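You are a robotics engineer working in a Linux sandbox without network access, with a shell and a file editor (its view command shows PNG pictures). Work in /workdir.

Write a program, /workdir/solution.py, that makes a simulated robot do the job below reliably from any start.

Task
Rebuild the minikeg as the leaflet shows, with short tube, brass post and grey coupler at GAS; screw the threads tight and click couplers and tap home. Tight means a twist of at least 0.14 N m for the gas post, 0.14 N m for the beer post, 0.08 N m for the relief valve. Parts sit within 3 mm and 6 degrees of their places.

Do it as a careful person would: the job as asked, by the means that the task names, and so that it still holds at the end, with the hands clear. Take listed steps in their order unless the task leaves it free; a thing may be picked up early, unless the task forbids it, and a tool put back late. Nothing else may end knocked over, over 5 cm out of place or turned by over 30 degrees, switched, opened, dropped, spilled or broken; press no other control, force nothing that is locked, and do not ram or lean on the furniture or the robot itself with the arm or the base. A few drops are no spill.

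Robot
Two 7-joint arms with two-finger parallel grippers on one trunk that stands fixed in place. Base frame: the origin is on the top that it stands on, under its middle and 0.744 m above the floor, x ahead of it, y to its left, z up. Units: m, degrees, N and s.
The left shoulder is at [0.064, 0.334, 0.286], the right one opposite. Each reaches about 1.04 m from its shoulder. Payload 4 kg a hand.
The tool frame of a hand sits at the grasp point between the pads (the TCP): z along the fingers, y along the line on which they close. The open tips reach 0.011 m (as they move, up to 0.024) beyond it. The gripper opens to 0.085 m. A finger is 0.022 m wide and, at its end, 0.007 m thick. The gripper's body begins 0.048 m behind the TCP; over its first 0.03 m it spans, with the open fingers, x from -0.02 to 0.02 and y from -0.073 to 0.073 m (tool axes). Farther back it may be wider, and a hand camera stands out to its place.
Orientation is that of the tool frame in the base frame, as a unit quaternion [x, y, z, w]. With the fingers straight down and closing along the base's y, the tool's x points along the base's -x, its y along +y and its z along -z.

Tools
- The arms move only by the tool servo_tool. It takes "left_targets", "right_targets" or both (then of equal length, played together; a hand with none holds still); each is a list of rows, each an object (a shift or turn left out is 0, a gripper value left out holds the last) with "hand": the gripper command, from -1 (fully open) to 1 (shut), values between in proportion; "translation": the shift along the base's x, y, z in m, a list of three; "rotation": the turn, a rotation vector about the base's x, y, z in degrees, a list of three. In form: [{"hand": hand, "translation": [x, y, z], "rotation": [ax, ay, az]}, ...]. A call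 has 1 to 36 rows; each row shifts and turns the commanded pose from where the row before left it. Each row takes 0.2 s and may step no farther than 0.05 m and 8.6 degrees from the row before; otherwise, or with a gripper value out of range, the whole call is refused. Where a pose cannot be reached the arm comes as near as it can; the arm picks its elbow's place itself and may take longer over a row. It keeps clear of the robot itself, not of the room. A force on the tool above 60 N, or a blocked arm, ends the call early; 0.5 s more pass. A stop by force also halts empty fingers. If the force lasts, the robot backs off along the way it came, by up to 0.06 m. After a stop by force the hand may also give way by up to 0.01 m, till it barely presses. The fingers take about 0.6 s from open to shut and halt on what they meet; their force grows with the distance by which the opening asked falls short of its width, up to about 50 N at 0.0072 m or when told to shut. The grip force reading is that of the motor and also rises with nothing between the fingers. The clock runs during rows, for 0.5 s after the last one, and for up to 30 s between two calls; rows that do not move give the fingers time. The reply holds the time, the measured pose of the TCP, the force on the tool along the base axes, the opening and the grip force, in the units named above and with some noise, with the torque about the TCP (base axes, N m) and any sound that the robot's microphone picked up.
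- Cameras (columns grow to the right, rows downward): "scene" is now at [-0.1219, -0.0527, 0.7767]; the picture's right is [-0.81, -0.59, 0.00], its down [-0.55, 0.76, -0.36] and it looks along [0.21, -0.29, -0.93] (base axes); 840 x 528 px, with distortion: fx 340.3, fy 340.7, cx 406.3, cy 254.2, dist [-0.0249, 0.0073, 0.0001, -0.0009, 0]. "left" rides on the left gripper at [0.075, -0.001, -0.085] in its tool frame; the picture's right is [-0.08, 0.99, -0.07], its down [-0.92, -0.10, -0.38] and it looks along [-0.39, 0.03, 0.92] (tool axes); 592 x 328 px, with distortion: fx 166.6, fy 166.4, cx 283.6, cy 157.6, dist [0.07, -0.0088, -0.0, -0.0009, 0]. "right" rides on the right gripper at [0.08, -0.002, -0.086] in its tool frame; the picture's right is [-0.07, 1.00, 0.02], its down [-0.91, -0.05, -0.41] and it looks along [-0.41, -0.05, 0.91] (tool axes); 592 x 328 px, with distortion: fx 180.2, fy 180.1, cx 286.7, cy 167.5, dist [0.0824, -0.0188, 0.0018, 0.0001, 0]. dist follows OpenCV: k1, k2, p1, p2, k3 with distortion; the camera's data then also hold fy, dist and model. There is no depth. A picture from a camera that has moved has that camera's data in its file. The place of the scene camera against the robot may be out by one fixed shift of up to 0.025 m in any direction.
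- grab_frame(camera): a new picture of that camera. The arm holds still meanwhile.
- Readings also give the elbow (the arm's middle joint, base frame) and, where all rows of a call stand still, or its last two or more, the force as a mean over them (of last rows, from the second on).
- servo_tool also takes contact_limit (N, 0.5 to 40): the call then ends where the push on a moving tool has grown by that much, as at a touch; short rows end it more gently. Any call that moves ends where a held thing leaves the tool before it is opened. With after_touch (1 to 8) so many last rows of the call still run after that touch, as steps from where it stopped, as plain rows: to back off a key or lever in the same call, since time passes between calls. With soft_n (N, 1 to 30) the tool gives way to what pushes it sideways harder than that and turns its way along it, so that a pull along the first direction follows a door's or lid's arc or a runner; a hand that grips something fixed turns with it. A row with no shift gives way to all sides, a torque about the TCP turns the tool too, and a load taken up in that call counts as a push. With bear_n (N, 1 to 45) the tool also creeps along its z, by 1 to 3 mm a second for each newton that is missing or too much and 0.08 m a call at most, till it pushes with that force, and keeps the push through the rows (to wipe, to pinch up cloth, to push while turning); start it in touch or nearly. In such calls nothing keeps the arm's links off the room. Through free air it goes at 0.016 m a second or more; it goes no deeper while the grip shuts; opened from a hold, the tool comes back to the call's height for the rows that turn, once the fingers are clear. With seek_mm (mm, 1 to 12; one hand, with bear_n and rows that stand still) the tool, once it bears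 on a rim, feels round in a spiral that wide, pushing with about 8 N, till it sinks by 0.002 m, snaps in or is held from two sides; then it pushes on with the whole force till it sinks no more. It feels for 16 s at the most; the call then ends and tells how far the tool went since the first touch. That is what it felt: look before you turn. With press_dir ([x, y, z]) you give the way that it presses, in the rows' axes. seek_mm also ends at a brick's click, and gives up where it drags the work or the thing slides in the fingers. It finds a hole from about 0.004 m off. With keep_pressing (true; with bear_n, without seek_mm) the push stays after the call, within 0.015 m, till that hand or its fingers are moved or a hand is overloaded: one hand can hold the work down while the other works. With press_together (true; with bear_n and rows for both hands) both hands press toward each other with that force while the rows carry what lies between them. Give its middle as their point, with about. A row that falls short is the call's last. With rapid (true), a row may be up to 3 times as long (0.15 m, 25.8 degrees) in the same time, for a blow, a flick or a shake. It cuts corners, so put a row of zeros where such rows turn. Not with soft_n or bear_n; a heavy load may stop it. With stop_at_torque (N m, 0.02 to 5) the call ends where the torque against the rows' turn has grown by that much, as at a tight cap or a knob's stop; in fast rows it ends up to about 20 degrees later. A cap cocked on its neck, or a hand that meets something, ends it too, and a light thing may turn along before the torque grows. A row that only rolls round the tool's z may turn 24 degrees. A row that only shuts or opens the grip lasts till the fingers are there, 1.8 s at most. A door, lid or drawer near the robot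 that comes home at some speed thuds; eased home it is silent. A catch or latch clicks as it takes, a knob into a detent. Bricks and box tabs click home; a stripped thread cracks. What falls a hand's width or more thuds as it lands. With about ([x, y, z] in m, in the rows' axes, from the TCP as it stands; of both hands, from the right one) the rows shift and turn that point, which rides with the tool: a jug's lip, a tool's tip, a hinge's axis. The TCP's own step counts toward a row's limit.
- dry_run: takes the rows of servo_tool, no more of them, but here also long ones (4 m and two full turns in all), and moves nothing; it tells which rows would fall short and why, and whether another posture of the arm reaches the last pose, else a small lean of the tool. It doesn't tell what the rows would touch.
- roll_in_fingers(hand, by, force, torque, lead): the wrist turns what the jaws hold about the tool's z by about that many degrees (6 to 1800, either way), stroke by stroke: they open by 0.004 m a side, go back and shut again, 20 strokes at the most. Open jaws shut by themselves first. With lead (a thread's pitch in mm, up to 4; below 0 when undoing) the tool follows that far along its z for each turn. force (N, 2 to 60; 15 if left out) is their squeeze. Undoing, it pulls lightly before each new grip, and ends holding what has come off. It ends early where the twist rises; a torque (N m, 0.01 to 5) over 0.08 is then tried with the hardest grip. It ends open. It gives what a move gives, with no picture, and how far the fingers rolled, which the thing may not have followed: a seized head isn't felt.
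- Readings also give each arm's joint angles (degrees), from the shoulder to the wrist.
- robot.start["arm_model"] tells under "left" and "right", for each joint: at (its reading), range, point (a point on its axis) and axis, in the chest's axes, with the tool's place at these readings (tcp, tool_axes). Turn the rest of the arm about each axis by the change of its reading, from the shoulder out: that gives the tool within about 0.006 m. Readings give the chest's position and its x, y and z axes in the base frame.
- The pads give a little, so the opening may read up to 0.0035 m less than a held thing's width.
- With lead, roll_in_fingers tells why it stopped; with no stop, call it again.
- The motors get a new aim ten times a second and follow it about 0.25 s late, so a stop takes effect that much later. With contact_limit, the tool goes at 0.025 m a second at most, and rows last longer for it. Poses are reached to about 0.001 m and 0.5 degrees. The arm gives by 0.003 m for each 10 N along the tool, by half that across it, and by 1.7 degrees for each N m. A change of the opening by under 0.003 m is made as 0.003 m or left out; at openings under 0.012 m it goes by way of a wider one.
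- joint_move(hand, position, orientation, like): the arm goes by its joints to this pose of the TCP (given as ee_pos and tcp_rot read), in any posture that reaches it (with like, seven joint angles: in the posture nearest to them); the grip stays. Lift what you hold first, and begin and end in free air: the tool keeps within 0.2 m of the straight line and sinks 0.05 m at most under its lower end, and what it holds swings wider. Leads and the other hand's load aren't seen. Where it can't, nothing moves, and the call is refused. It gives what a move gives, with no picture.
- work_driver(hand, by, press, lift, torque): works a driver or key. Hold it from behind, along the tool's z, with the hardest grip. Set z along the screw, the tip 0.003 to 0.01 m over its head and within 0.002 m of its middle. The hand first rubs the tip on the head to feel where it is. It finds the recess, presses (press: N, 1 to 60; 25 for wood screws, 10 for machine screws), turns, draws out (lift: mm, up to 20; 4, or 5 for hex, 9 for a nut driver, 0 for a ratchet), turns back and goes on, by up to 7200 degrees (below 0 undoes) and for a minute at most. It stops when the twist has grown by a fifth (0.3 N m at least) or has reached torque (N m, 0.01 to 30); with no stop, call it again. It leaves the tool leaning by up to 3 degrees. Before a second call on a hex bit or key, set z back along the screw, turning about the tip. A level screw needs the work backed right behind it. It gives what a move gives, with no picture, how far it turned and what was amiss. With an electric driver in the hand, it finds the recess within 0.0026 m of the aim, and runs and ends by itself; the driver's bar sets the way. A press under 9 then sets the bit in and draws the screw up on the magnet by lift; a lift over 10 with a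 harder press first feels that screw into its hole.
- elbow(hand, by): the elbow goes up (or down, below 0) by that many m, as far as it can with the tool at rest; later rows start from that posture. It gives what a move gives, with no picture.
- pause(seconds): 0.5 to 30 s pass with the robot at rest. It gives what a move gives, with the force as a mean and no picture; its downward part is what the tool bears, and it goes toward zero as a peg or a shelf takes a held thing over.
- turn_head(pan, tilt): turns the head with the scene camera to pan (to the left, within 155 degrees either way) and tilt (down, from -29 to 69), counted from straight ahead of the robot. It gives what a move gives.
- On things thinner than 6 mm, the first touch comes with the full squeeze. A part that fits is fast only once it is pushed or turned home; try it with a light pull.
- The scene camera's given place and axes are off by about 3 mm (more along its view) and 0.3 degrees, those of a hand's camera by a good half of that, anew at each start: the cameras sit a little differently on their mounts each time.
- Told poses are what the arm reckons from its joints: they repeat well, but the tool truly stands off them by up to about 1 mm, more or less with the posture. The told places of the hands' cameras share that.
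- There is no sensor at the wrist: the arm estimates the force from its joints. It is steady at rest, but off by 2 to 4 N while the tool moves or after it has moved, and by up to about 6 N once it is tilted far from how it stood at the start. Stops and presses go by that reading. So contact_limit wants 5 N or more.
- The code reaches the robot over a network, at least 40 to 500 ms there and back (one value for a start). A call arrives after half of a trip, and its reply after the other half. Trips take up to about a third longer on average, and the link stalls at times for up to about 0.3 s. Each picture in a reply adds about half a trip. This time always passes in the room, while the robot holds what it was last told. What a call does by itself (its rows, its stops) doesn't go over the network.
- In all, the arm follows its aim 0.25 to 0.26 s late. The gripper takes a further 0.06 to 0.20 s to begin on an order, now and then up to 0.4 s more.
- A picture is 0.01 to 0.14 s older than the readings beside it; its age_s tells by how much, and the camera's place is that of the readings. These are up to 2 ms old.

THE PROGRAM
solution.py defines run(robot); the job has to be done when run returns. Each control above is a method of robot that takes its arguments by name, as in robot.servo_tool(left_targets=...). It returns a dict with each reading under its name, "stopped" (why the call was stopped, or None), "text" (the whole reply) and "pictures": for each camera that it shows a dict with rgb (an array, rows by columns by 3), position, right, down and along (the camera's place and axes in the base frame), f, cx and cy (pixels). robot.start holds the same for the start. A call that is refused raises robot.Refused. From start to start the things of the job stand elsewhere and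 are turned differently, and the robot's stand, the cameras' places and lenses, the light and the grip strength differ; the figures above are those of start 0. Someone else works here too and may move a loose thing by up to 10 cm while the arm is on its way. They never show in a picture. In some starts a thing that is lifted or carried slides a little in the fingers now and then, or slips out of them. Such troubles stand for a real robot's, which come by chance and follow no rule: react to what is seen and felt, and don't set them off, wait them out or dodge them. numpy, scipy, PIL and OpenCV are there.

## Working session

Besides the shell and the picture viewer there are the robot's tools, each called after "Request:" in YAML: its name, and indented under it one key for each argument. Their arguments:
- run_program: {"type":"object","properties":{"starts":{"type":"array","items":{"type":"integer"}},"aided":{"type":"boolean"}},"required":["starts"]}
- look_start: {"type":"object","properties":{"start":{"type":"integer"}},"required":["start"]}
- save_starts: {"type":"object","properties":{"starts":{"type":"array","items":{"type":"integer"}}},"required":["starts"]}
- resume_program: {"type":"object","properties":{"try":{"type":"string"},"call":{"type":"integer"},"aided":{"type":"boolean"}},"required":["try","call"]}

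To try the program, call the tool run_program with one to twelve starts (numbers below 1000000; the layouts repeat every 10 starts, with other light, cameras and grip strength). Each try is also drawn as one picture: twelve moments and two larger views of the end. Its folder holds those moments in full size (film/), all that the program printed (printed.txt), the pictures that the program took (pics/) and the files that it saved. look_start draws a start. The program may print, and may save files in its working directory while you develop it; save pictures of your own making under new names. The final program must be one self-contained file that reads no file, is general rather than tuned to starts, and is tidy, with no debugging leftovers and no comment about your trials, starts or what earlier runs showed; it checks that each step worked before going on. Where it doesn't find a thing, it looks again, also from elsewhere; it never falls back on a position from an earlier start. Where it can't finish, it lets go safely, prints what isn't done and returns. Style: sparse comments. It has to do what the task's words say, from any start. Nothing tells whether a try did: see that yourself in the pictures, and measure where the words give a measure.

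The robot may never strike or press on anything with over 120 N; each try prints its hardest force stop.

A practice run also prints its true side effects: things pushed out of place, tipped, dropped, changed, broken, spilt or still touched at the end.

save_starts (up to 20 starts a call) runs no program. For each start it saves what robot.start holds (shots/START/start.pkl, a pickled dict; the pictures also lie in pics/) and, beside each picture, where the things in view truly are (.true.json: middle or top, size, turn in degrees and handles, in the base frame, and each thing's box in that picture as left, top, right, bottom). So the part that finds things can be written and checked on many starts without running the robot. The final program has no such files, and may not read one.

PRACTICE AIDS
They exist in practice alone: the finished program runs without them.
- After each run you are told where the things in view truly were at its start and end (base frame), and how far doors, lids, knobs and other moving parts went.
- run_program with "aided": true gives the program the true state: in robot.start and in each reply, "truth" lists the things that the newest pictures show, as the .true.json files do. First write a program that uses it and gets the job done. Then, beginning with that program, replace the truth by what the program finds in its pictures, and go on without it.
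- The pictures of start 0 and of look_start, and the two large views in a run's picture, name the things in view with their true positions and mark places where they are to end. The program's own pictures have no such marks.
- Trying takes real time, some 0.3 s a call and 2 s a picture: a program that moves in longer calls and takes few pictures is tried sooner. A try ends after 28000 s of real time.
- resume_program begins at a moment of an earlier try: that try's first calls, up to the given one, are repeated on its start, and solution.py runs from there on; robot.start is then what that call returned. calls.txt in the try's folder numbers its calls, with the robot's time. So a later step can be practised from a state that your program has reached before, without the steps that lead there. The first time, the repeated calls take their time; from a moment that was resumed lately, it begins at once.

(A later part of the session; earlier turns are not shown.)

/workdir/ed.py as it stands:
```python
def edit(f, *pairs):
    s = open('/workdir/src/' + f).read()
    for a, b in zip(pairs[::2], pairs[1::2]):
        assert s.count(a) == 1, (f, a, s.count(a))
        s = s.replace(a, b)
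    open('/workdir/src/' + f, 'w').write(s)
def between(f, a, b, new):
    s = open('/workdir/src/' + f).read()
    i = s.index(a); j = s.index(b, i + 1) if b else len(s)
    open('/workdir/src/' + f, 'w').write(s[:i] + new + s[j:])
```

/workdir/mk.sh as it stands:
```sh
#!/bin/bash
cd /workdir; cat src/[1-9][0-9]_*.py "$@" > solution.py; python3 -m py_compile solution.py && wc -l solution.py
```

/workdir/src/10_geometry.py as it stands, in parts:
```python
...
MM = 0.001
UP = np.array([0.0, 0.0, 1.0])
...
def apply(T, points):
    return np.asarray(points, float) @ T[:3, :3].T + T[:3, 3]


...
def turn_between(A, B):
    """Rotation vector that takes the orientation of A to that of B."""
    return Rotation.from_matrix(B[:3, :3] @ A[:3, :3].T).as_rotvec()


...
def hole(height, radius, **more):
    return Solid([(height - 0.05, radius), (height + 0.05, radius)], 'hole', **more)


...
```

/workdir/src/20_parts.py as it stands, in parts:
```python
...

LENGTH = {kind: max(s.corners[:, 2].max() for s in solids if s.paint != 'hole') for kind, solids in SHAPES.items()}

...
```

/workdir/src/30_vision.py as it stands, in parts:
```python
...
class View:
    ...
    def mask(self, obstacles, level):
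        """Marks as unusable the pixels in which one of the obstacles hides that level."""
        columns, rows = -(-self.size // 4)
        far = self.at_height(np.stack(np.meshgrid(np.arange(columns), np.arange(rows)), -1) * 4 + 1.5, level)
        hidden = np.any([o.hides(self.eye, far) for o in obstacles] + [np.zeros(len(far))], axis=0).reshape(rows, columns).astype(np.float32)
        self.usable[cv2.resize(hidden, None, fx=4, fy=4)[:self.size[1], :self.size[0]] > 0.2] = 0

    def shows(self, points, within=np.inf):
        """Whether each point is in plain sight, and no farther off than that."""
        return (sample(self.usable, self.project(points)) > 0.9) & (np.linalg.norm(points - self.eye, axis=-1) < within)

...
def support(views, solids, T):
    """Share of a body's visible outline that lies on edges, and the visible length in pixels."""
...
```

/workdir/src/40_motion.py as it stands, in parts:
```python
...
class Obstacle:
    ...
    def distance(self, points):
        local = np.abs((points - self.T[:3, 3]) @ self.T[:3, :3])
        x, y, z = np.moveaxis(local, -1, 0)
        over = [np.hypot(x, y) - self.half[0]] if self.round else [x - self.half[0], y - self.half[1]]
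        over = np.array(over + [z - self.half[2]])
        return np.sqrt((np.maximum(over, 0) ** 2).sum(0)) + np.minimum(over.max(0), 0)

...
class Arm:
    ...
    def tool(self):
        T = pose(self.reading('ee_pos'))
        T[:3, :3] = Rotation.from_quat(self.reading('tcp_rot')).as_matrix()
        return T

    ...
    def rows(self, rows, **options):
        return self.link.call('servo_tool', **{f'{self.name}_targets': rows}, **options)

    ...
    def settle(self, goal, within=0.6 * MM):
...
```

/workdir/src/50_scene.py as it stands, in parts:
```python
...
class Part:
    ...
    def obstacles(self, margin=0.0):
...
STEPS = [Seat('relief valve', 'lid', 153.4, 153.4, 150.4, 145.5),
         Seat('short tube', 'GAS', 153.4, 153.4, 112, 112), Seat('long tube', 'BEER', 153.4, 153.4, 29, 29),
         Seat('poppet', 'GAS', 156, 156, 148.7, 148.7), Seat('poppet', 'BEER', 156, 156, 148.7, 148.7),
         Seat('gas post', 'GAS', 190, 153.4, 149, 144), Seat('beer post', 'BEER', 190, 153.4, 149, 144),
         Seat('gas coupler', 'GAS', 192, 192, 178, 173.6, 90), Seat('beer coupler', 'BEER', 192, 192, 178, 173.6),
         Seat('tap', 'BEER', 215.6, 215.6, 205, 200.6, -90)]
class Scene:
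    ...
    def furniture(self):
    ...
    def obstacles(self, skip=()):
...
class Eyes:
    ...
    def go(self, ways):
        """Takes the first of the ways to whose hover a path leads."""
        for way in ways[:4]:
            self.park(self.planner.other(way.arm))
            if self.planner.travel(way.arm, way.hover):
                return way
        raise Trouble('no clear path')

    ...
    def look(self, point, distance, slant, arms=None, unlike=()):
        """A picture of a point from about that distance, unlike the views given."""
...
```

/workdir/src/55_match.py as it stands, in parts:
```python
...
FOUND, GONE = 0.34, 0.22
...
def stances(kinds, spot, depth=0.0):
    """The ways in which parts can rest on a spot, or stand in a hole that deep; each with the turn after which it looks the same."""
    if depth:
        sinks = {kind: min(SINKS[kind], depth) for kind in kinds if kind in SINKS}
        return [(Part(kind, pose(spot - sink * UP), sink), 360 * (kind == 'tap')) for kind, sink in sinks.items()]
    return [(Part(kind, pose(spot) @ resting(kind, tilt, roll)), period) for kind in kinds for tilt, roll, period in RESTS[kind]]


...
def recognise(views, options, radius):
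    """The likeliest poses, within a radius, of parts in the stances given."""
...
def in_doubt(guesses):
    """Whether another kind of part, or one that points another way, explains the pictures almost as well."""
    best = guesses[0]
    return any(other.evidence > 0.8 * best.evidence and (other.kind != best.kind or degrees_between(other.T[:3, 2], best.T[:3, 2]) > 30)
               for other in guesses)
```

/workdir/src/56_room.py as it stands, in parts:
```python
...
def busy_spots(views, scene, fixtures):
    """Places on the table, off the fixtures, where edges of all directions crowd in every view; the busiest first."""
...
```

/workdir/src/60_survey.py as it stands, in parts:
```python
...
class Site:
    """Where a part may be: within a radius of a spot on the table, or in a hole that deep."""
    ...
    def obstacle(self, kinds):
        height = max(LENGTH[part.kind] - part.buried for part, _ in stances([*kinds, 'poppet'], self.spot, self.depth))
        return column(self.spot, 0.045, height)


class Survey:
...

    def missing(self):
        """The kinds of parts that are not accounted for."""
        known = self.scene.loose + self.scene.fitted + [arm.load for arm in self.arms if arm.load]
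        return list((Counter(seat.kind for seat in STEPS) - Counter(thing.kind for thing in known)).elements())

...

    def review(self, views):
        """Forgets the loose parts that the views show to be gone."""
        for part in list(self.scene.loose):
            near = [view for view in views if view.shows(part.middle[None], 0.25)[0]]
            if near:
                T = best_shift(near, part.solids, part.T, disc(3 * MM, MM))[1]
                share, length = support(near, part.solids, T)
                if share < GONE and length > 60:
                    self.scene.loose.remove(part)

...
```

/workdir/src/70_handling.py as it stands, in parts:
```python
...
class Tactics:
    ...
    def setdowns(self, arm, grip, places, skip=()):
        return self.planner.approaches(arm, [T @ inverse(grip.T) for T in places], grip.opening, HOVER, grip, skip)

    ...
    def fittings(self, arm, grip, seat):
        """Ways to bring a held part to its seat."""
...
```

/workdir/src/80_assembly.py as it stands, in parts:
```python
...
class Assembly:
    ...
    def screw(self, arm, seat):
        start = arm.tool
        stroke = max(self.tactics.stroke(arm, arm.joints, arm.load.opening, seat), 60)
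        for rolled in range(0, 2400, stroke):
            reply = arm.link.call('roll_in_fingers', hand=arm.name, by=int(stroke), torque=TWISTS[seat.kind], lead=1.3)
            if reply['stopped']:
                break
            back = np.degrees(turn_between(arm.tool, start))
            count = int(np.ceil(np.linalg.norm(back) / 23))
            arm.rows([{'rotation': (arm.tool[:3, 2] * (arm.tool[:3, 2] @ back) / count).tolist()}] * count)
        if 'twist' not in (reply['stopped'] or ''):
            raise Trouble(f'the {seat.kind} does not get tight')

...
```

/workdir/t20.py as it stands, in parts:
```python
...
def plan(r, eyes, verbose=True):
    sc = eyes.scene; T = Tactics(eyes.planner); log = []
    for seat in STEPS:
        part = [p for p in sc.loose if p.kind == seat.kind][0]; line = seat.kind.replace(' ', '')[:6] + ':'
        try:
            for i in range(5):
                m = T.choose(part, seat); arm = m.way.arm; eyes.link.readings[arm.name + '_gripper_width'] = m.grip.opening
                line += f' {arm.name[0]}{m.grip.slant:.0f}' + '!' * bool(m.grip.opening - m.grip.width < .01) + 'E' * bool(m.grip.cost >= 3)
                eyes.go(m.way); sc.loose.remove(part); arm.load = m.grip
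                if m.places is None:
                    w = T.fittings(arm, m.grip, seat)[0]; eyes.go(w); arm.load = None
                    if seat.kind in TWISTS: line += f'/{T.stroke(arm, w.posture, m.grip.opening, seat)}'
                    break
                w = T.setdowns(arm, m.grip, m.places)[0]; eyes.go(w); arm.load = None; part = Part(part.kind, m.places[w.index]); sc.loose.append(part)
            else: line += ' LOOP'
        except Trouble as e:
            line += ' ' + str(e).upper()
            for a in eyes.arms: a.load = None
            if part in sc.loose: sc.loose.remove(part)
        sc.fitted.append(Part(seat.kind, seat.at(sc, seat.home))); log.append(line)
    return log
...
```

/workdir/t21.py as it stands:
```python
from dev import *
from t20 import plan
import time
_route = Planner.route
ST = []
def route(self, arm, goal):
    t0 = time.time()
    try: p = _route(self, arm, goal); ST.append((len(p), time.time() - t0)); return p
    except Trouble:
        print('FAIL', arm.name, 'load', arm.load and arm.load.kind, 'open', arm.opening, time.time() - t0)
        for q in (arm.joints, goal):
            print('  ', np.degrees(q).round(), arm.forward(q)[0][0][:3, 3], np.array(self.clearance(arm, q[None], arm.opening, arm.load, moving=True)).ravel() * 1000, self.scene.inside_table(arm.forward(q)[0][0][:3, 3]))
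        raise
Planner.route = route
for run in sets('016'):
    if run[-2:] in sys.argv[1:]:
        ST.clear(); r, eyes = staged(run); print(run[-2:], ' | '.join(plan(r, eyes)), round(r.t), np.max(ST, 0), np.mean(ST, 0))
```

```bash
cd /workdir && python3 - <<'EOF'
s = open('t20.py').read()
s = s.replace("eyes.go(m.way)", "eyes.go([m.way])").replace("w = T.fittings(arm, m.grip, seat)[0]; eyes.go(w)", "w = eyes.go(T.fittings(arm, m.grip, seat))").replace("w = T.setdowns(arm, m.grip, m.places)[0]; eyes.go(w)", "w = eyes.go(T.setdowns(arm, m.grip, m.places))")
open('t20.py', 'w').write(s)
EOF
(python3 t21.py 33 > o1.txt 2>&1 & python3 t21.py 37 > o2.txt 2>&1; wait); cat o1.txt o2.txt | tail
```

```text
33 relief: r90!E r60 r0/120 | shortt: r30 | longtu: l0 | poppet: r90 NO CLEAR PATH | poppet: l15 | gaspos: r90! r60 r0/120 | beerpo: l70 r60 r0/120 | gascou: r104 r63 r0 | beerco: l64 l0 | tap: r0 397 [4.   0.59] [2.58 0.07]
37 relief: r90! r60 r0/120 | shortt: r0 | longtu: r0 | poppet: r0 | poppet: r0 | gaspos: l60 r0/120 | beerpo: r120 r60 r0/120 | gascou: r63 r0 | beerco: r64 r0 | tap: r0 262 [3.  0.1] [2.58 0.05]
```

Request:
run_program:
  starts: [46]
  aided: true

```text
start 46: the program ran to its end; ended at 808 s after 409 calls; force stops 0; side effects: none; picture: runs/017_start46/film.png
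truly, at the start (base frame, m): party minikeg middle [0.236, -0.266, 0.073], turned 98.0 degrees; short dip tube middle [0.326, -0.634, 0.017], turned 37.0 degrees; poppet middle [0.448, -0.34, 0.016], turned -17.0 degrees; long dip tube middle [0.171, -0.073, 0.063], turned 169.0 degrees; poppet middle [0.207, -0.022, 0.049], turned -140.0 degrees; gas post middle [0.329, -0.144, 0.008], turned -35.0 degrees; gas coupler middle [0.337, -0.425, 0.008], turned 16.0 degrees; beer post middle [0.418, 0.005, 0.008], turned -36.0 degrees; beer coupler middle [0.368, -0.556, 0.011], turned 72.0 degrees; relief valve middle [0.364, -0.503, 0.005], turned -27.0 degrees; keg tap middle [0.259, 0.017, 0.057], turned 55.0 degrees; low oak block middle [0.254, -0.574, 0.005], turned 87.0 degrees
truly, at the end (base frame, m): party minikeg middle [0.237, -0.266, 0.073], turned 98.0 degrees; short dip tube middle [0.245, -0.324, 0.129], turned 150.0 degrees; poppet middle [0.448, -0.34, 0.016], turned -17.0 degrees; long dip tube middle [0.229, -0.208, 0.088], turned 105.0 degrees; poppet middle [0.244, -0.324, 0.165], turned -173.0 degrees; gas post middle [0.329, -0.144, 0.008], turned -35.0 degrees; gas coupler middle [0.337, -0.425, 0.008], turned 16.0 degrees; beer post middle [0.418, 0.005, 0.008], turned -36.0 degrees; beer coupler middle [0.368, -0.556, 0.011], turned 72.0 degrees; relief valve middle [0.269, -0.262, 0.155], turned -118.0 degrees; keg tap middle [0.259, 0.017, 0.057], turned 55.0 degrees; low oak block middle [0.254, -0.574, 0.005], turned 87.0 degrees; leaflet middle [-0.052, -0.628, 0.128], turned 90.0 degrees
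 truth short tube pic 68 open 14.8 true-mine [ 0.   0.9 -1.2] tilt 2/0
      sight_load -> [-1.1  0.  -0.2] [-0.  -0.9  0. ] 0.58 93
      sight_keg -> [ 0.1  0.2 -0. ] [0. 0. 0.] 0.64 418
   peck [0. 0. 0.] 148.93705523070517
   rests 114.43718055781446
   home 114.43718055781446
    fit -> true-mine [ 0.4 -0.5 -0.8] tilt 0/0
install t=720 n=335 pic=69 long tube BEER
  pick t=720 n=335 pic=69 long tube right slant 0 open 30 q [ 66.  11.   0. 130.  -0.  39.  -8.]
    confirm t=726 n=338 pic=69 
      confirm -> moved [-0.   0.4 -0. ] true-mine [-0.4 -0.8  0.1] tilt 0/0
      load truth long tube pic 71 open 14.8 true-mine [0.  0.1 0.8] tilt 0/0
      sight_load -> [2.3 0.  0.1] [0.  0.9 0.2] 0.60 154
  fit t=739 n=351 pic=71 
      load truth long tube pic 72 open 14.8 true-mine [-0.5 -0.1  0.4] tilt 1/0
      sight_load -> [ 0.9  0.  -0.1] [0.  0.5 0.2] 0.51 147
      sight_keg -> [ 1.1  0.1 -0. ] [0.  0.  0.1] 0.62 382
   peck [0. 0. 0.] 147.93646382364958
   rests 31.539693652880228
   home 31.539693652880228
    fit -> true-mine [ 0.3 -0.4 -0.3] tilt 0/0
install t=762 n=370 pic=73 poppet GAS
  pick t=762 n=370 pic=73 poppet right slant 0 open 20 q [ 64.  27.   0. 124.  -0.  29.  -8.]
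    confirm t=766 n=372 pic=73 
      confirm -> moved [-0.4  0.  -0. ] true-mine [0.3 0.2 0.9] tilt 0/0
      load truth poppet pic 75 open 6.5 true-mine [-0.1  0.3 -0.7] tilt 0/0
      sight_load -> [0. 0. 0.] [0. 0. 0.] 0.00 0
  fit t=779 n=384 pic=75 
      load truth poppet pic 76 open 6.5 true-mine [-0.3 -0.8 -0.9] tilt 0/0
      sight_load -> [-0.9  0.  -0.2] [ 0. -1. -0.] 0.13 10
      sight_keg -> [-0.1  0.1 -0. ] [ 0.   0.  -0.1] 0.55 507
   peck [0. 0. 0.] 150.95888022002822
   rests 148.55859582119294
   home 148.55859582119294
    fit -> true-mine [-0.6 -0.5  0. ] tilt 0/0
install t=800 n=405 pic=77 poppet BEER
no way to pick up the poppet
  recover t=800 n=405 pic=77 
no way to pick up the poppet
  recover t=801 n=406 pic=77 
no way to pick up the poppet
  recover t=802 n=407 pic=77 
no way to pick up the poppet
  recover t=802 n=407 pic=77 
no way to pick up the poppet
  recover t=802 n=407 pic=77 
no way to pick up the poppet
  recover t=802 n=407 pic=77 
no way to pick up the poppet
  recover t=802 n=407 pic=77 
no way to pick up the poppet
  recover t=802 n=407 pic=77 
Stopped: the poppet could not be fitted. Not fitted: poppet (BEER), gas post (GAS), beer post (BEER), gas coupler (GAS), beer coupler (BEER), tap (BEER)
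END t=808 calls 409 pics 77 cpu 102
```

```bash
cd /workdir; head -c 9000 runs/017_start46/printed.txt
```

```text
calibrate t=19 n=11 pic=3 
    touch_boss -> -4.3 seen -3.3
  calibrate -> [ 236.7 -266.    -4.2] 97.8 true [0.236, -0.266] -0.005 98.0 [ 2. -0. -1.] [0.1 0.1 0. ] [-0.6  0.8  0.6] [-0.  -0.1 -0.1]
take_stock t=252 n=117 pic=27 ['relief valve', 'short tube', 'long tube', 'poppet', 'poppet', 'gas post', 'beer post', 'gas coupler', 'beer coupler', 'tap']
  examine t=252 n=117 pic=27 [170.7 -72.8  34.9] 0.036
    examine -> ['long tube [171.5 -72.5  62.9] tilt 0 share 0.66 true-mine [-0.5 -0.5  0.1] tilt 0/0']
  examine t=271 n=124 pic=29 [206.4 -22.   34.9] 0.036
    examine -> ['poppet [207.  -22.2  48.1] tilt 0 share 0.65 true-mine [-0.   0.2  0.9] tilt 0/0']
  examine t=281 n=129 pic=31 [242.   28.7  34.9] 0.036
    examine -> ['tap [243.   28.7  57.5] tilt 0 share 0.65 true-mine [ 0.   0.3 -0.5] tilt 0/0 yaw 2']
  examine t=288 n=134 pic=33 [403.4  13.7  -4.2] 0.000
    examine -> ['beer post [418.1   5.3   8.8] tilt 90 share 0.68 true-mine [-0.1 -0.3 -0.8] tilt 90/90']
  examine t=296 n=140 pic=35 [430.4  -4.3  -4.2] 0.000
    examine -> ['poppet [420.6   9.2   1.8] tilt 90 share 0.47 true-mine [-213.6  -31.2   47.2] tilt 0/90']
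  examine t=313 n=146 pic=37 [ 340.4 -148.3   -4.2] 0.000
    examine -> ['gas post [ 329.7 -143.2    8.9] tilt 90 share 0.72 true-mine [-0.7 -0.8 -0.9] tilt 90/90']
  examine t=332 n=152 pic=39 [ 445.4 -337.3   -4.2] 0.000
    examine -> []
  examine t=372 n=165 pic=43 [ 343.4 -418.3   -4.2] 0.000
    examine -> ['gas coupler [ 327.1 -425.4   10.7] tilt 94 share 0.58 true-mine [ 0.8 -0.1  0.1] tilt 93/94']
  examine t=389 n=171 pic=45 [ 364.4 -499.3   -4.2] 0.000
    examine -> ['relief valve [ 364.7 -502.     5.7] tilt 90 share 0.61 true-mine [-0.7 -1.  -0.7] tilt 90/90']
  examine t=398 n=176 pic=47 [ 325.4 -640.3   -4.2] 0.000
    examine -> ['short tube [ 326.1 -633.9   17.6] tilt 0 share 0.76 true-mine [-0.1 -0.1 -0.6] tilt 0/0']
  examine t=413 n=182 pic=49 [ 373.4 -538.3   -4.2] 0.000
    examine -> ['beer coupler [ 368.5 -555.6   10.3] tilt 94 share 0.59 true-mine [-0.5 -0.4  0.7] tilt 94/94']
  take_stock -> []
install t=420 n=187 pic=51 relief valve lid
  pick t=420 n=187 pic=51 relief valve right slant 90 open 34 q [-30.  35.   0. 126.  -0.  19.   2.]
    confirm t=426 n=189 pic=51 
      confirm -> moved [ 0.6 -0.2 -0. ] true-mine [-1.3 -0.8 -0.7] tilt 90/90
      load truth relief valve pic 53 open 20.1 true-mine [-0.5  0.4  0.7] tilt 90/90
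      sight_load -> [0.3 0.  0.5] [-0.1 -0.1 -0. ] 0.56 113
  set_down t=434 n=195 pic=53 
      load truth relief valve pic 54 open 20.1 true-mine [-0.4 -0.4  0.5] tilt 90/90
      sight_load -> [-0.1  0.   0. ] [-0.1  0.6  0. ] 0.49 111
    examine t=445 n=203 pic=54 [ 348.  -755.2   -4.2] 0.000
      examine -> ['relief valve [ 350.4 -753.8    5.3] tilt 90 share 0.64 true-mine [-0.4 -0.2 -0.3] tilt 90/90']
  pick t=449 n=207 pic=56 relief valve right slant 60 open 34 q [-75.  47. -30. 125. 132.  29.  51.]
    confirm t=461 n=211 pic=56 
      confirm -> moved [-0.4 -0.1 -0. ] true-mine [ 0.  -0.1 -0.3] tilt 90/90
      load truth relief valve pic 58 open 19.8 true-mine [ 0.5 -0.3 -0.4] tilt 90/90
      sight_load -> [-0.1  0.  -0. ] [ 0.  -0.7 -0. ] 0.81 77
  set_down t=474 n=224 pic=58 
      load truth relief valve pic 59 open 19.8 true-mine [ 0.9  0.3 -0.7] tilt 1/0
      sight_load -> [0.4 0.  0.2] [ 0.  -0.6 -0. ] 0.83 77
    examine t=496 n=237 pic=59 [ 271.7 -803.2   -4.2] 0.000
      examine -> ['relief valve [ 271.8 -802.8    9.6] tilt 0 share 0.75 true-mine [ 0.2 -1.2  0.4] tilt 0/0']
  pick t=506 n=243 pic=61 relief valve right slant 0 open 34 q [-66.  47.   0.  91.  -0.  42.  60.]
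    confirm t=511 n=245 pic=61 
      confirm -> moved [ 0.5  0.2 -0. ] true-mine [-0.3 -1.4  0.4] tilt 0/0
      load truth relief valve pic 63 open 20.1 true-mine [0.4 0.2 0. ] tilt 0/0
      sight_load -> [0.1 0.  0.4] [-0.  0. -0.] 0.72 76
  fit t=524 n=258 pic=63 
      load truth relief valve pic 64 open 20.1 true-mine [-0.6 -0.5 -0.2] tilt 0/0
      sight_load -> [0.1 0.  0.3] [0.  0.2 0. ] 0.74 74
      sight_keg -> [-0.1 -0.3 -0. ] [0. 0. 0.] 0.63 276
   peck [0. 0. 0.] 149.5522897142593
   rests 149.5522897142593
    screw t=541 n=274 pic=64 
      [275 roll_in_fingers] fingers rolled: 120.0 | sum 120.0 q7 -130 open 29.3 at [ 267.3 -261.8  181.8] F [-1.9 -0.5 -0.1]
      [297 roll_in_fingers] fingers rolled: 88.0 | stopped: the twist at the wrist rose to the torque asked for | sum 1408.0 q7 -64 open 29.3 at [ 268.9 -262.3  177.1] F [-1.4 -0.6 -1.8]
   home 145.05258074717108
    fit -> true-mine [ 0.6 -0.3 -0.8] tilt 0/0
install t=680 n=300 pic=65 short tube GAS
  pick t=680 n=300 pic=65 short tube right slant 0 open 30 q [-49.  34.   0. 114.  -0.  32. -15.]
    confirm t=686 n=303 pic=65 
      confirm -> moved [ 0.4  0.  -0. ] true-mine [-0.5 -0.2 -0.6] tilt 0/0
      load truth short tube pic 67 open 14.8 true-mine [-0.7  0.3 -1.5] tilt 2/0
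      sight_load -> [-2.   0.  -0.5] [-0.  -1.4  0. ] 0.65 83
  fit t=700 n=316 pic=67 
      load truth short tube pic 68 open 14.8 true-mine [ 0.   0.9 -1.2] tilt 2/0
      sight_load -> [-1.1  0.  -0.2] [-0.  -0.9  0. ] 0.58 93
      sight_keg -> [ 0.1  0.2 -0. ] [0. 0. 0.] 0.64 418
   peck [0. 0. 0.] 148.93705523070517
   rests 114.43718055781446
   home 114.43718055781446
    fit -> true-mine [ 0.4 -0.5 -0.8] tilt 0/0
install t=720 n=335 pic=69 long tube BEER
  pick t=720 n=335 pic=69 long tube right slant 0 open 30 q [ 66.  11.   0. 130.  -0.  39.  -8.]
    confirm t=726 n=338 pic=69 
      confirm -> moved [-0.   0.4 -0. ] true-mine [-0.4 -0.8  0.1] tilt 0/0
      load truth long tube pic 71 open 14.8 true-mine [0.  0.1 0.8] tilt 0/0
      sight_load -> [2.3 0.  0.1] [0.  0.9 0.2] 0.60 154
  fit t=739 n=351 pic=71 
      load truth long tube pic 72 open 14.8 true-mine [-0.5 -0.1  0.4] tilt 1/0
      sight_load -> [ 0.9  0.  -0.1] [0.  0.5 0.2] 0.51 147
      sight_keg -> [ 1.1  0.1 -0. ] [0.  0.  0.1] 0.62 382
   peck [0. 0. 0.] 147.93646382364958
   rests 31.539693652880228
   home 31.539693652880228
    fit -> true-mine [ 0.3 -0.4 -0.3] tilt 0/0
install t=762 n=370 pic=73 poppet GAS
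  pick t=762 n=370 pic=73 poppet right slant 0 open 20 q [ 64.  27.   0. 124.  -0.  29.  -8.]
    confirm t=766 n=372 pic=73 
      confirm -> moved [-0.4  0.  -0. ] true-mine [0.3 0.2 0.9] tilt 0/0
      load truth poppet pic 75 open 6.5 true-mine [-0.1  0.3 -0.7] tilt 0/0
      sight_load -> [0. 0. 0.] [0. 0. 0.] 0.00 0
  fit t=779 n=384 pic=75 
      load truth poppet pic 76 open 6.5 true-mine [-0.3 -0.8 -0.9] tilt 0/0
      sight_load -> [-0.9  0.  -0.2] [ 0. -1. -0.] 0.13 10
      sight_keg -> [-0.1  0.1 -0. ] [ 0.   0.  -0.1] 0.55 507
   peck [0. 0. 0.] 150.95888022002822
   rests 148.55859582119294
   home 148.55859582119294
    fit -> true-mine [-0.6 -0.5  0. ] tilt 0/0
install t=800 n=405 pic=77 poppet BEER
no way to pick up the poppet
  recover t=800 n=405 pic=77 
no way to pick up the poppet
  recover t=801 n=406 pic=77 
no way to pick up the poppet
  recover t=802 n=407 pic=77 
no way to pick up the poppet
  recover t=802 n=407 pic=77 
no way to pick up the poppet
  recover t=802 n=407 pic=77 
no way to pick up the poppet
  recover t=802 n=407 pic=77 
no way to pick up the poppet
  recover t=802 n=407 pic=77 
no way to pick up the poppet
  recover t=802 n=407 pic=77 
Stopped: the poppet could not be fitted. Not fitted: poppet (BEER), gas post (GAS), beer post (BEER), gas coupler (GAS), beer coupler (BEER), tap (BEER)
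END t=808 calls 409 pics 77 cpu 102
```

```bash
cd /workdir && cp -r runs/017_start46 data/ && (python3 t7.py 0 > o1.txt 2>&1 & python3 t7.py 1 > o2.txt 2>&1; wait); cat o1.txt o2.txt | sort -k2,3 | grep -E "poppet|relief|short" | cut -c1-110
```

```text
33 beer post    POPPET 0.09  -39 [-25.   7.]  [('poppet', -53)] {'steel': 0.2} 19s
38 beer post    POPPET 0.03  -58 [-7. -2.]  [('poppet', -64)] {'steel': 0.2} 24s
36 gas post     POPPET 0.04  -35 [-35.  -5.]  [('short tube', -42)] {'steel': 0.2} 14s
30 long tube     0.68  110 [0. 0.]  [('short tube', 4)] {'steel': 0.2} 1s
31 long tube     0.75  156 [1. 0.]  [('poppet', 9)] {'steel': 0.4} 1s
32 long tube     0.76  127 [-0. -1.]  [('short tube', 16)] {'steel': 0.4} 1s
33 long tube     0.75  173 [ 0. -0.]  [('short tube', 7)] {'steel': 0.4} 1s
34 long tube     0.81  149 [1. 0.]  [('short tube', 0)] {'steel': 0.2} 0s
35 long tube     0.76  121 [-1. -0.]  [('short tube', 16)] {'steel': 0.2} 0s
36 long tube     0.72  106 [0. 0.]  [('short tube', 11)] {'steel': 0.1} 0s
37 long tube     0.63  118 [ 0. -0.]  [('poppet', 7)] {'steel': 0.4} 1s
38 long tube     0.77  186 [-1.  1.]  [('short tube', 7)] {'steel': 0.3} 1s
39 long tube     0.80  187 [ 0. -0.]  [('short tube', 0)] {'steel': 0.2} 1s
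33 poppet        0.43   42 [1. 0.]  [('poppet', 19)] {'steel': 0.4} 11s
34 poppet        0.49   43 [ 1. -0.]  [('short tube', 12)] {'steel': 0.2} 7s
38 poppet        0.50   61 [ 1. -1.]  [('poppet', 11)] {'steel': 0.2} 18s
31 poppet        0.52   57 [-0. -0.]  [('short tube', 14)] {'steel': 0.3} 8s
37 poppet        0.53   53 [0. 0.]  [('poppet', 4)] {'steel': 0.3} 9s
33 poppet        0.60   47 [-1. -0.]  [('short tube', 24)] {'steel': 0.5} 1s
36 poppet        0.61   75 [-2.  1.]  [('short tube', 15)] {'steel': 0.3} 11s
30 poppet        0.65   54 [-0.  0.]  [('short tube', 18)] {'steel': 0.5} 1s
30 poppet        0.65   71 [ 0. -0.]  [('poppet', 16)] {'steel': 0.2} 9s
35 poppet        0.65   54 [-0. -0.]  [('short tube', 18)] {'steel': 0.6} 0s
35 poppet        0.65   69 [-0. -0.]  [('short tube', 26)] {'steel': 0.3} 5s
39 poppet        0.66   93 [-0. -0.]  [('poppet', 15)] {'steel': 0.2} 16s
36 poppet        0.69   68 [-0.  0.]  [('short tube', 15)] {'steel': 0.6} 1s
31 poppet        0.70   73 [0. 0.]  [('short tube', 14)] {'steel': 0.5} 1s
34 poppet        0.71   65 [ 1. -1.]  [('short tube', 15)] {'steel': 0.4} 1s
37 poppet        0.72   77 [ 0. -0.]  [('short tube', 19)] {'steel': 0.4} 1s
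39 poppet        0.73   85 [-0. -0.]  [('short tube', 11)] {'steel': 0.4} 1s
32 poppet        0.76   70 [-1. -1.]  [('short tube', 17)] {'steel': 0.5} 1s
32 poppet        0.76  104 [ 1. -0.]  [('short tube', 24)] {'steel': 0.4} 8s
38 poppet        0.76   96 [-0.  0.]  [('short tube', 21)] {'steel': 0.4} 1s
30 relief valve  0.56   95 [ 0. -1.]  [('relief valve', 37)] {'red': 0.4, 'brass': 0.5} 12s
31 relief valve  0.68   88 [-0.  1.]  [('relief valve', 38)] {'red': 0.7, 'brass': 0.1} 3s
32 relief valve  0.61   75 [0. 0.]  [('relief valve', 27)] {'red': 0.5, 'brass': -0.0} 9s
33 relief valve  0.66  131 [-1.  1.]  [('relief valve', 31)] {'red': 0.6, 'brass': 0.3} 7s
34 relief valve  0.61  109 [-0. -2.]  [('relief valve', 42)] {'red': 0.5, 'brass': 0.1} 9s
35 relief valve  0.60  106 [1. 1.]  [('relief valve', 58)] {'red': 0.5, 'brass': 0.2} 8s
36 relief valve  0.58  111 [-2. -0.]  [('relief valve', 43)] {'red': 0.3, 'brass': 0.1} 11s
37 relief valve  0.68  124 [ 1. -0.]  [('relief valve', 49)] {'red': 0.5, 'brass': 0.3} 12s
38 relief valve  0.60  129 [2. 0.]  [('relief valve', 64)] {'red': 0.4, 'brass': 0.3} 8s
39 relief valve  0.63  145 [-2. -0.]  [('relief valve', 103)] {'red': 0.6, 'brass': 0.2} 19s
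30 short tube    0.56   81 [0. 0.]  [('poppet', 8)] {'steel': 0.3} 7s
31 short tube    0.58  103 [ 1. -1.]  [('short tube', 4)] {'steel': 0.4} 12s
32 short tube    0.75  149 [ 0. -0.]  [('short tube', 25)] {'steel': 0.5} 11s
33 short tube    0.65   90 [-0. -0.]  [('short tube', 21)] {'steel': 0.4} 5s
34 short tube    0.66   60 [ 1. -1.]  [('short tube', 22)] {'steel': 0.2} 3s
35 short tube    0.66  106 [-1.  1.]  [('short tube', 16)] {'steel': 0.3} 5s
36 short tube    0.74  149 [-1.  1.]  [('short tube', 30)] {'steel': 0.2} 11s
37 short tube    0.73  135 [0. 1.]  [('short tube', 15)] {'steel': 0.4} 9s
38 short tube    0.58  117 [1. 0.]  [('short tube', 2)] {'steel': 0.3} 19s
39 short tube    0.69  113 [0. 0.]  [('poppet', 5)] {'steel': 0.1} 17s
```

```bash
cd /workdir && python3 - <<'EOF'
from ed import *
between('60_survey.py', '    def missing(self):', '    def review(self', '''    def needed(self):
        """The kinds of parts that must be lying about."""
        accounted = self.scene.fitted + [arm.load for arm in self.arms if arm.load]
        return Counter(seat.kind for seat in STEPS) - Counter(thing.kind for thing in accounted)

    def missing(self):
        return list((self.needed() - Counter(part.kind for part in self.scene.loose)).elements())

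    def note(self, part):
        """Adds a loose part; of too many alike, the least certain is dropped. Of two posts, the yellower is the brass one."""
        loose = self.scene.loose
        loose.append(part)
        kinds = POSTS if part.kind in POSTS else [part.kind]
        alike = sorted((other for other in loose if other.kind in kinds), key=lambda other: -other.evidence)
        if len(alike) > sum(self.needed()[kind] for kind in kinds):
            loose.remove(alike.pop())
        if len(alike) == len(kinds) == 2:
            for other, kind in zip(sorted(alike, key=lambda other: -other.yellow), POSTS):
                loose[loose.index(other)] = replace(other, kind=kind)

    def take_stock(self, views):
        """Examines the holes of the blocks and the busy spots in the views, till all parts are accounted for."""
        scene = self.scene
        for view in views:
            view.mask(scene.furniture(), scene.table_z)
        spots = busy_spots(views, scene, scene.blocks + [arm.plate for arm in self.arms])[:20]
        holes = [Site(apply(block.T, [x, 0, block.half[2]]), 0.005, 2 * block.half[2] - 4 * MM)
                 for block in scene.blocks if block.half[1] > block.half[2] for x in (-0.062, 0, 0.062)]
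        holes = [hole for hole in holes if any(view.shows(hole.spot[None] + 0.05 * UP, 0.5)[0] for view in views)]
        likely = [hole for hole in holes if hole.depth > 0.03]
        likely += sorted((Site(spot) for score, spot in spots[:9] if score > 1), key=lambda site: -site.spot[1])
        sites = likely + [Site(spot) for i, (score, spot) in enumerate(spots) if i >= 9 or score <= 1] + [h for h in holes if h not in likely]
        while True:
            known = [o for part in scene.loose for o in part.obstacles()]
            sites = [site for site in sites if all(o.distance(site.spot + 0.012 * UP) > 0.01 for o in known)]
            if not sites or not (self.missing() or sites[0] in likely):
                break
            scene.unknown = [site.obstacle(self.missing()) for site in sites]
            with suppress(Trouble):
                self.examine(sites.pop(0), self.missing() + [part.kind for part in scene.loose if not part.buried])
        scene.unknown = []

    def examine(self, site, kinds):
        """Notes the part, of one of these kinds, that close-ups show at a site."""
        options, views = stances(sorted(set(kinds)), site.spot, site.depth), []
        aim = site.spot + (0.03 if site.depth else 0.015) * UP
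        known = [o for part in self.scene.loose for o in part.obstacles(2 * MM)]
        if not options:
            return
        for slant in (15, 35, 35, 15):
            views.append(self.eyes.look(aim, 0.145, slant, unlike=views))
            views[-1].mask(known, self.scene.table_z)
            if len(views) > 1:
                guesses = recognise(views, options, site.radius)
                best = guesses[0]
                share = min(best.share, support(views[-1:], best.solids, best.T)[0] + 0.1)
                if share < GONE or share > FOUND and best.evidence > 35 and not in_doubt(guesses):
                    break
        if share > FOUND and best.evidence > 35 and all(o.distance(best.middle) > 0 for o in known):
            self.note(best)

''')
edit('20_parts.py', "LENGTH = {", "POSTS = ('gas post', 'beer post')\nLENGTH = {")
edit('80_assembly.py', '''            back = np.degrees(turn_between(arm.tool, start))
            count = int(np.ceil(np.linalg.norm(back) / 23))
            arm.rows([{'rotation': (arm.tool[:3, 2] * (arm.tool[:3, 2] @ back) / count).tolist()}] * count)
''', '''            start[2, 3] = arm.tool[2, 3]
            back = arm.tool[:3, 2] * (arm.tool[:3, 2] @ np.degrees(turn_between(arm.tool, start)))
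            arm.rows([{'rotation': (back / 6).tolist()}] * 6)
            arm.settle(start, MM)
''')
EOF
./mk.sh src/log.py
```

```text
1940 solution.py
```

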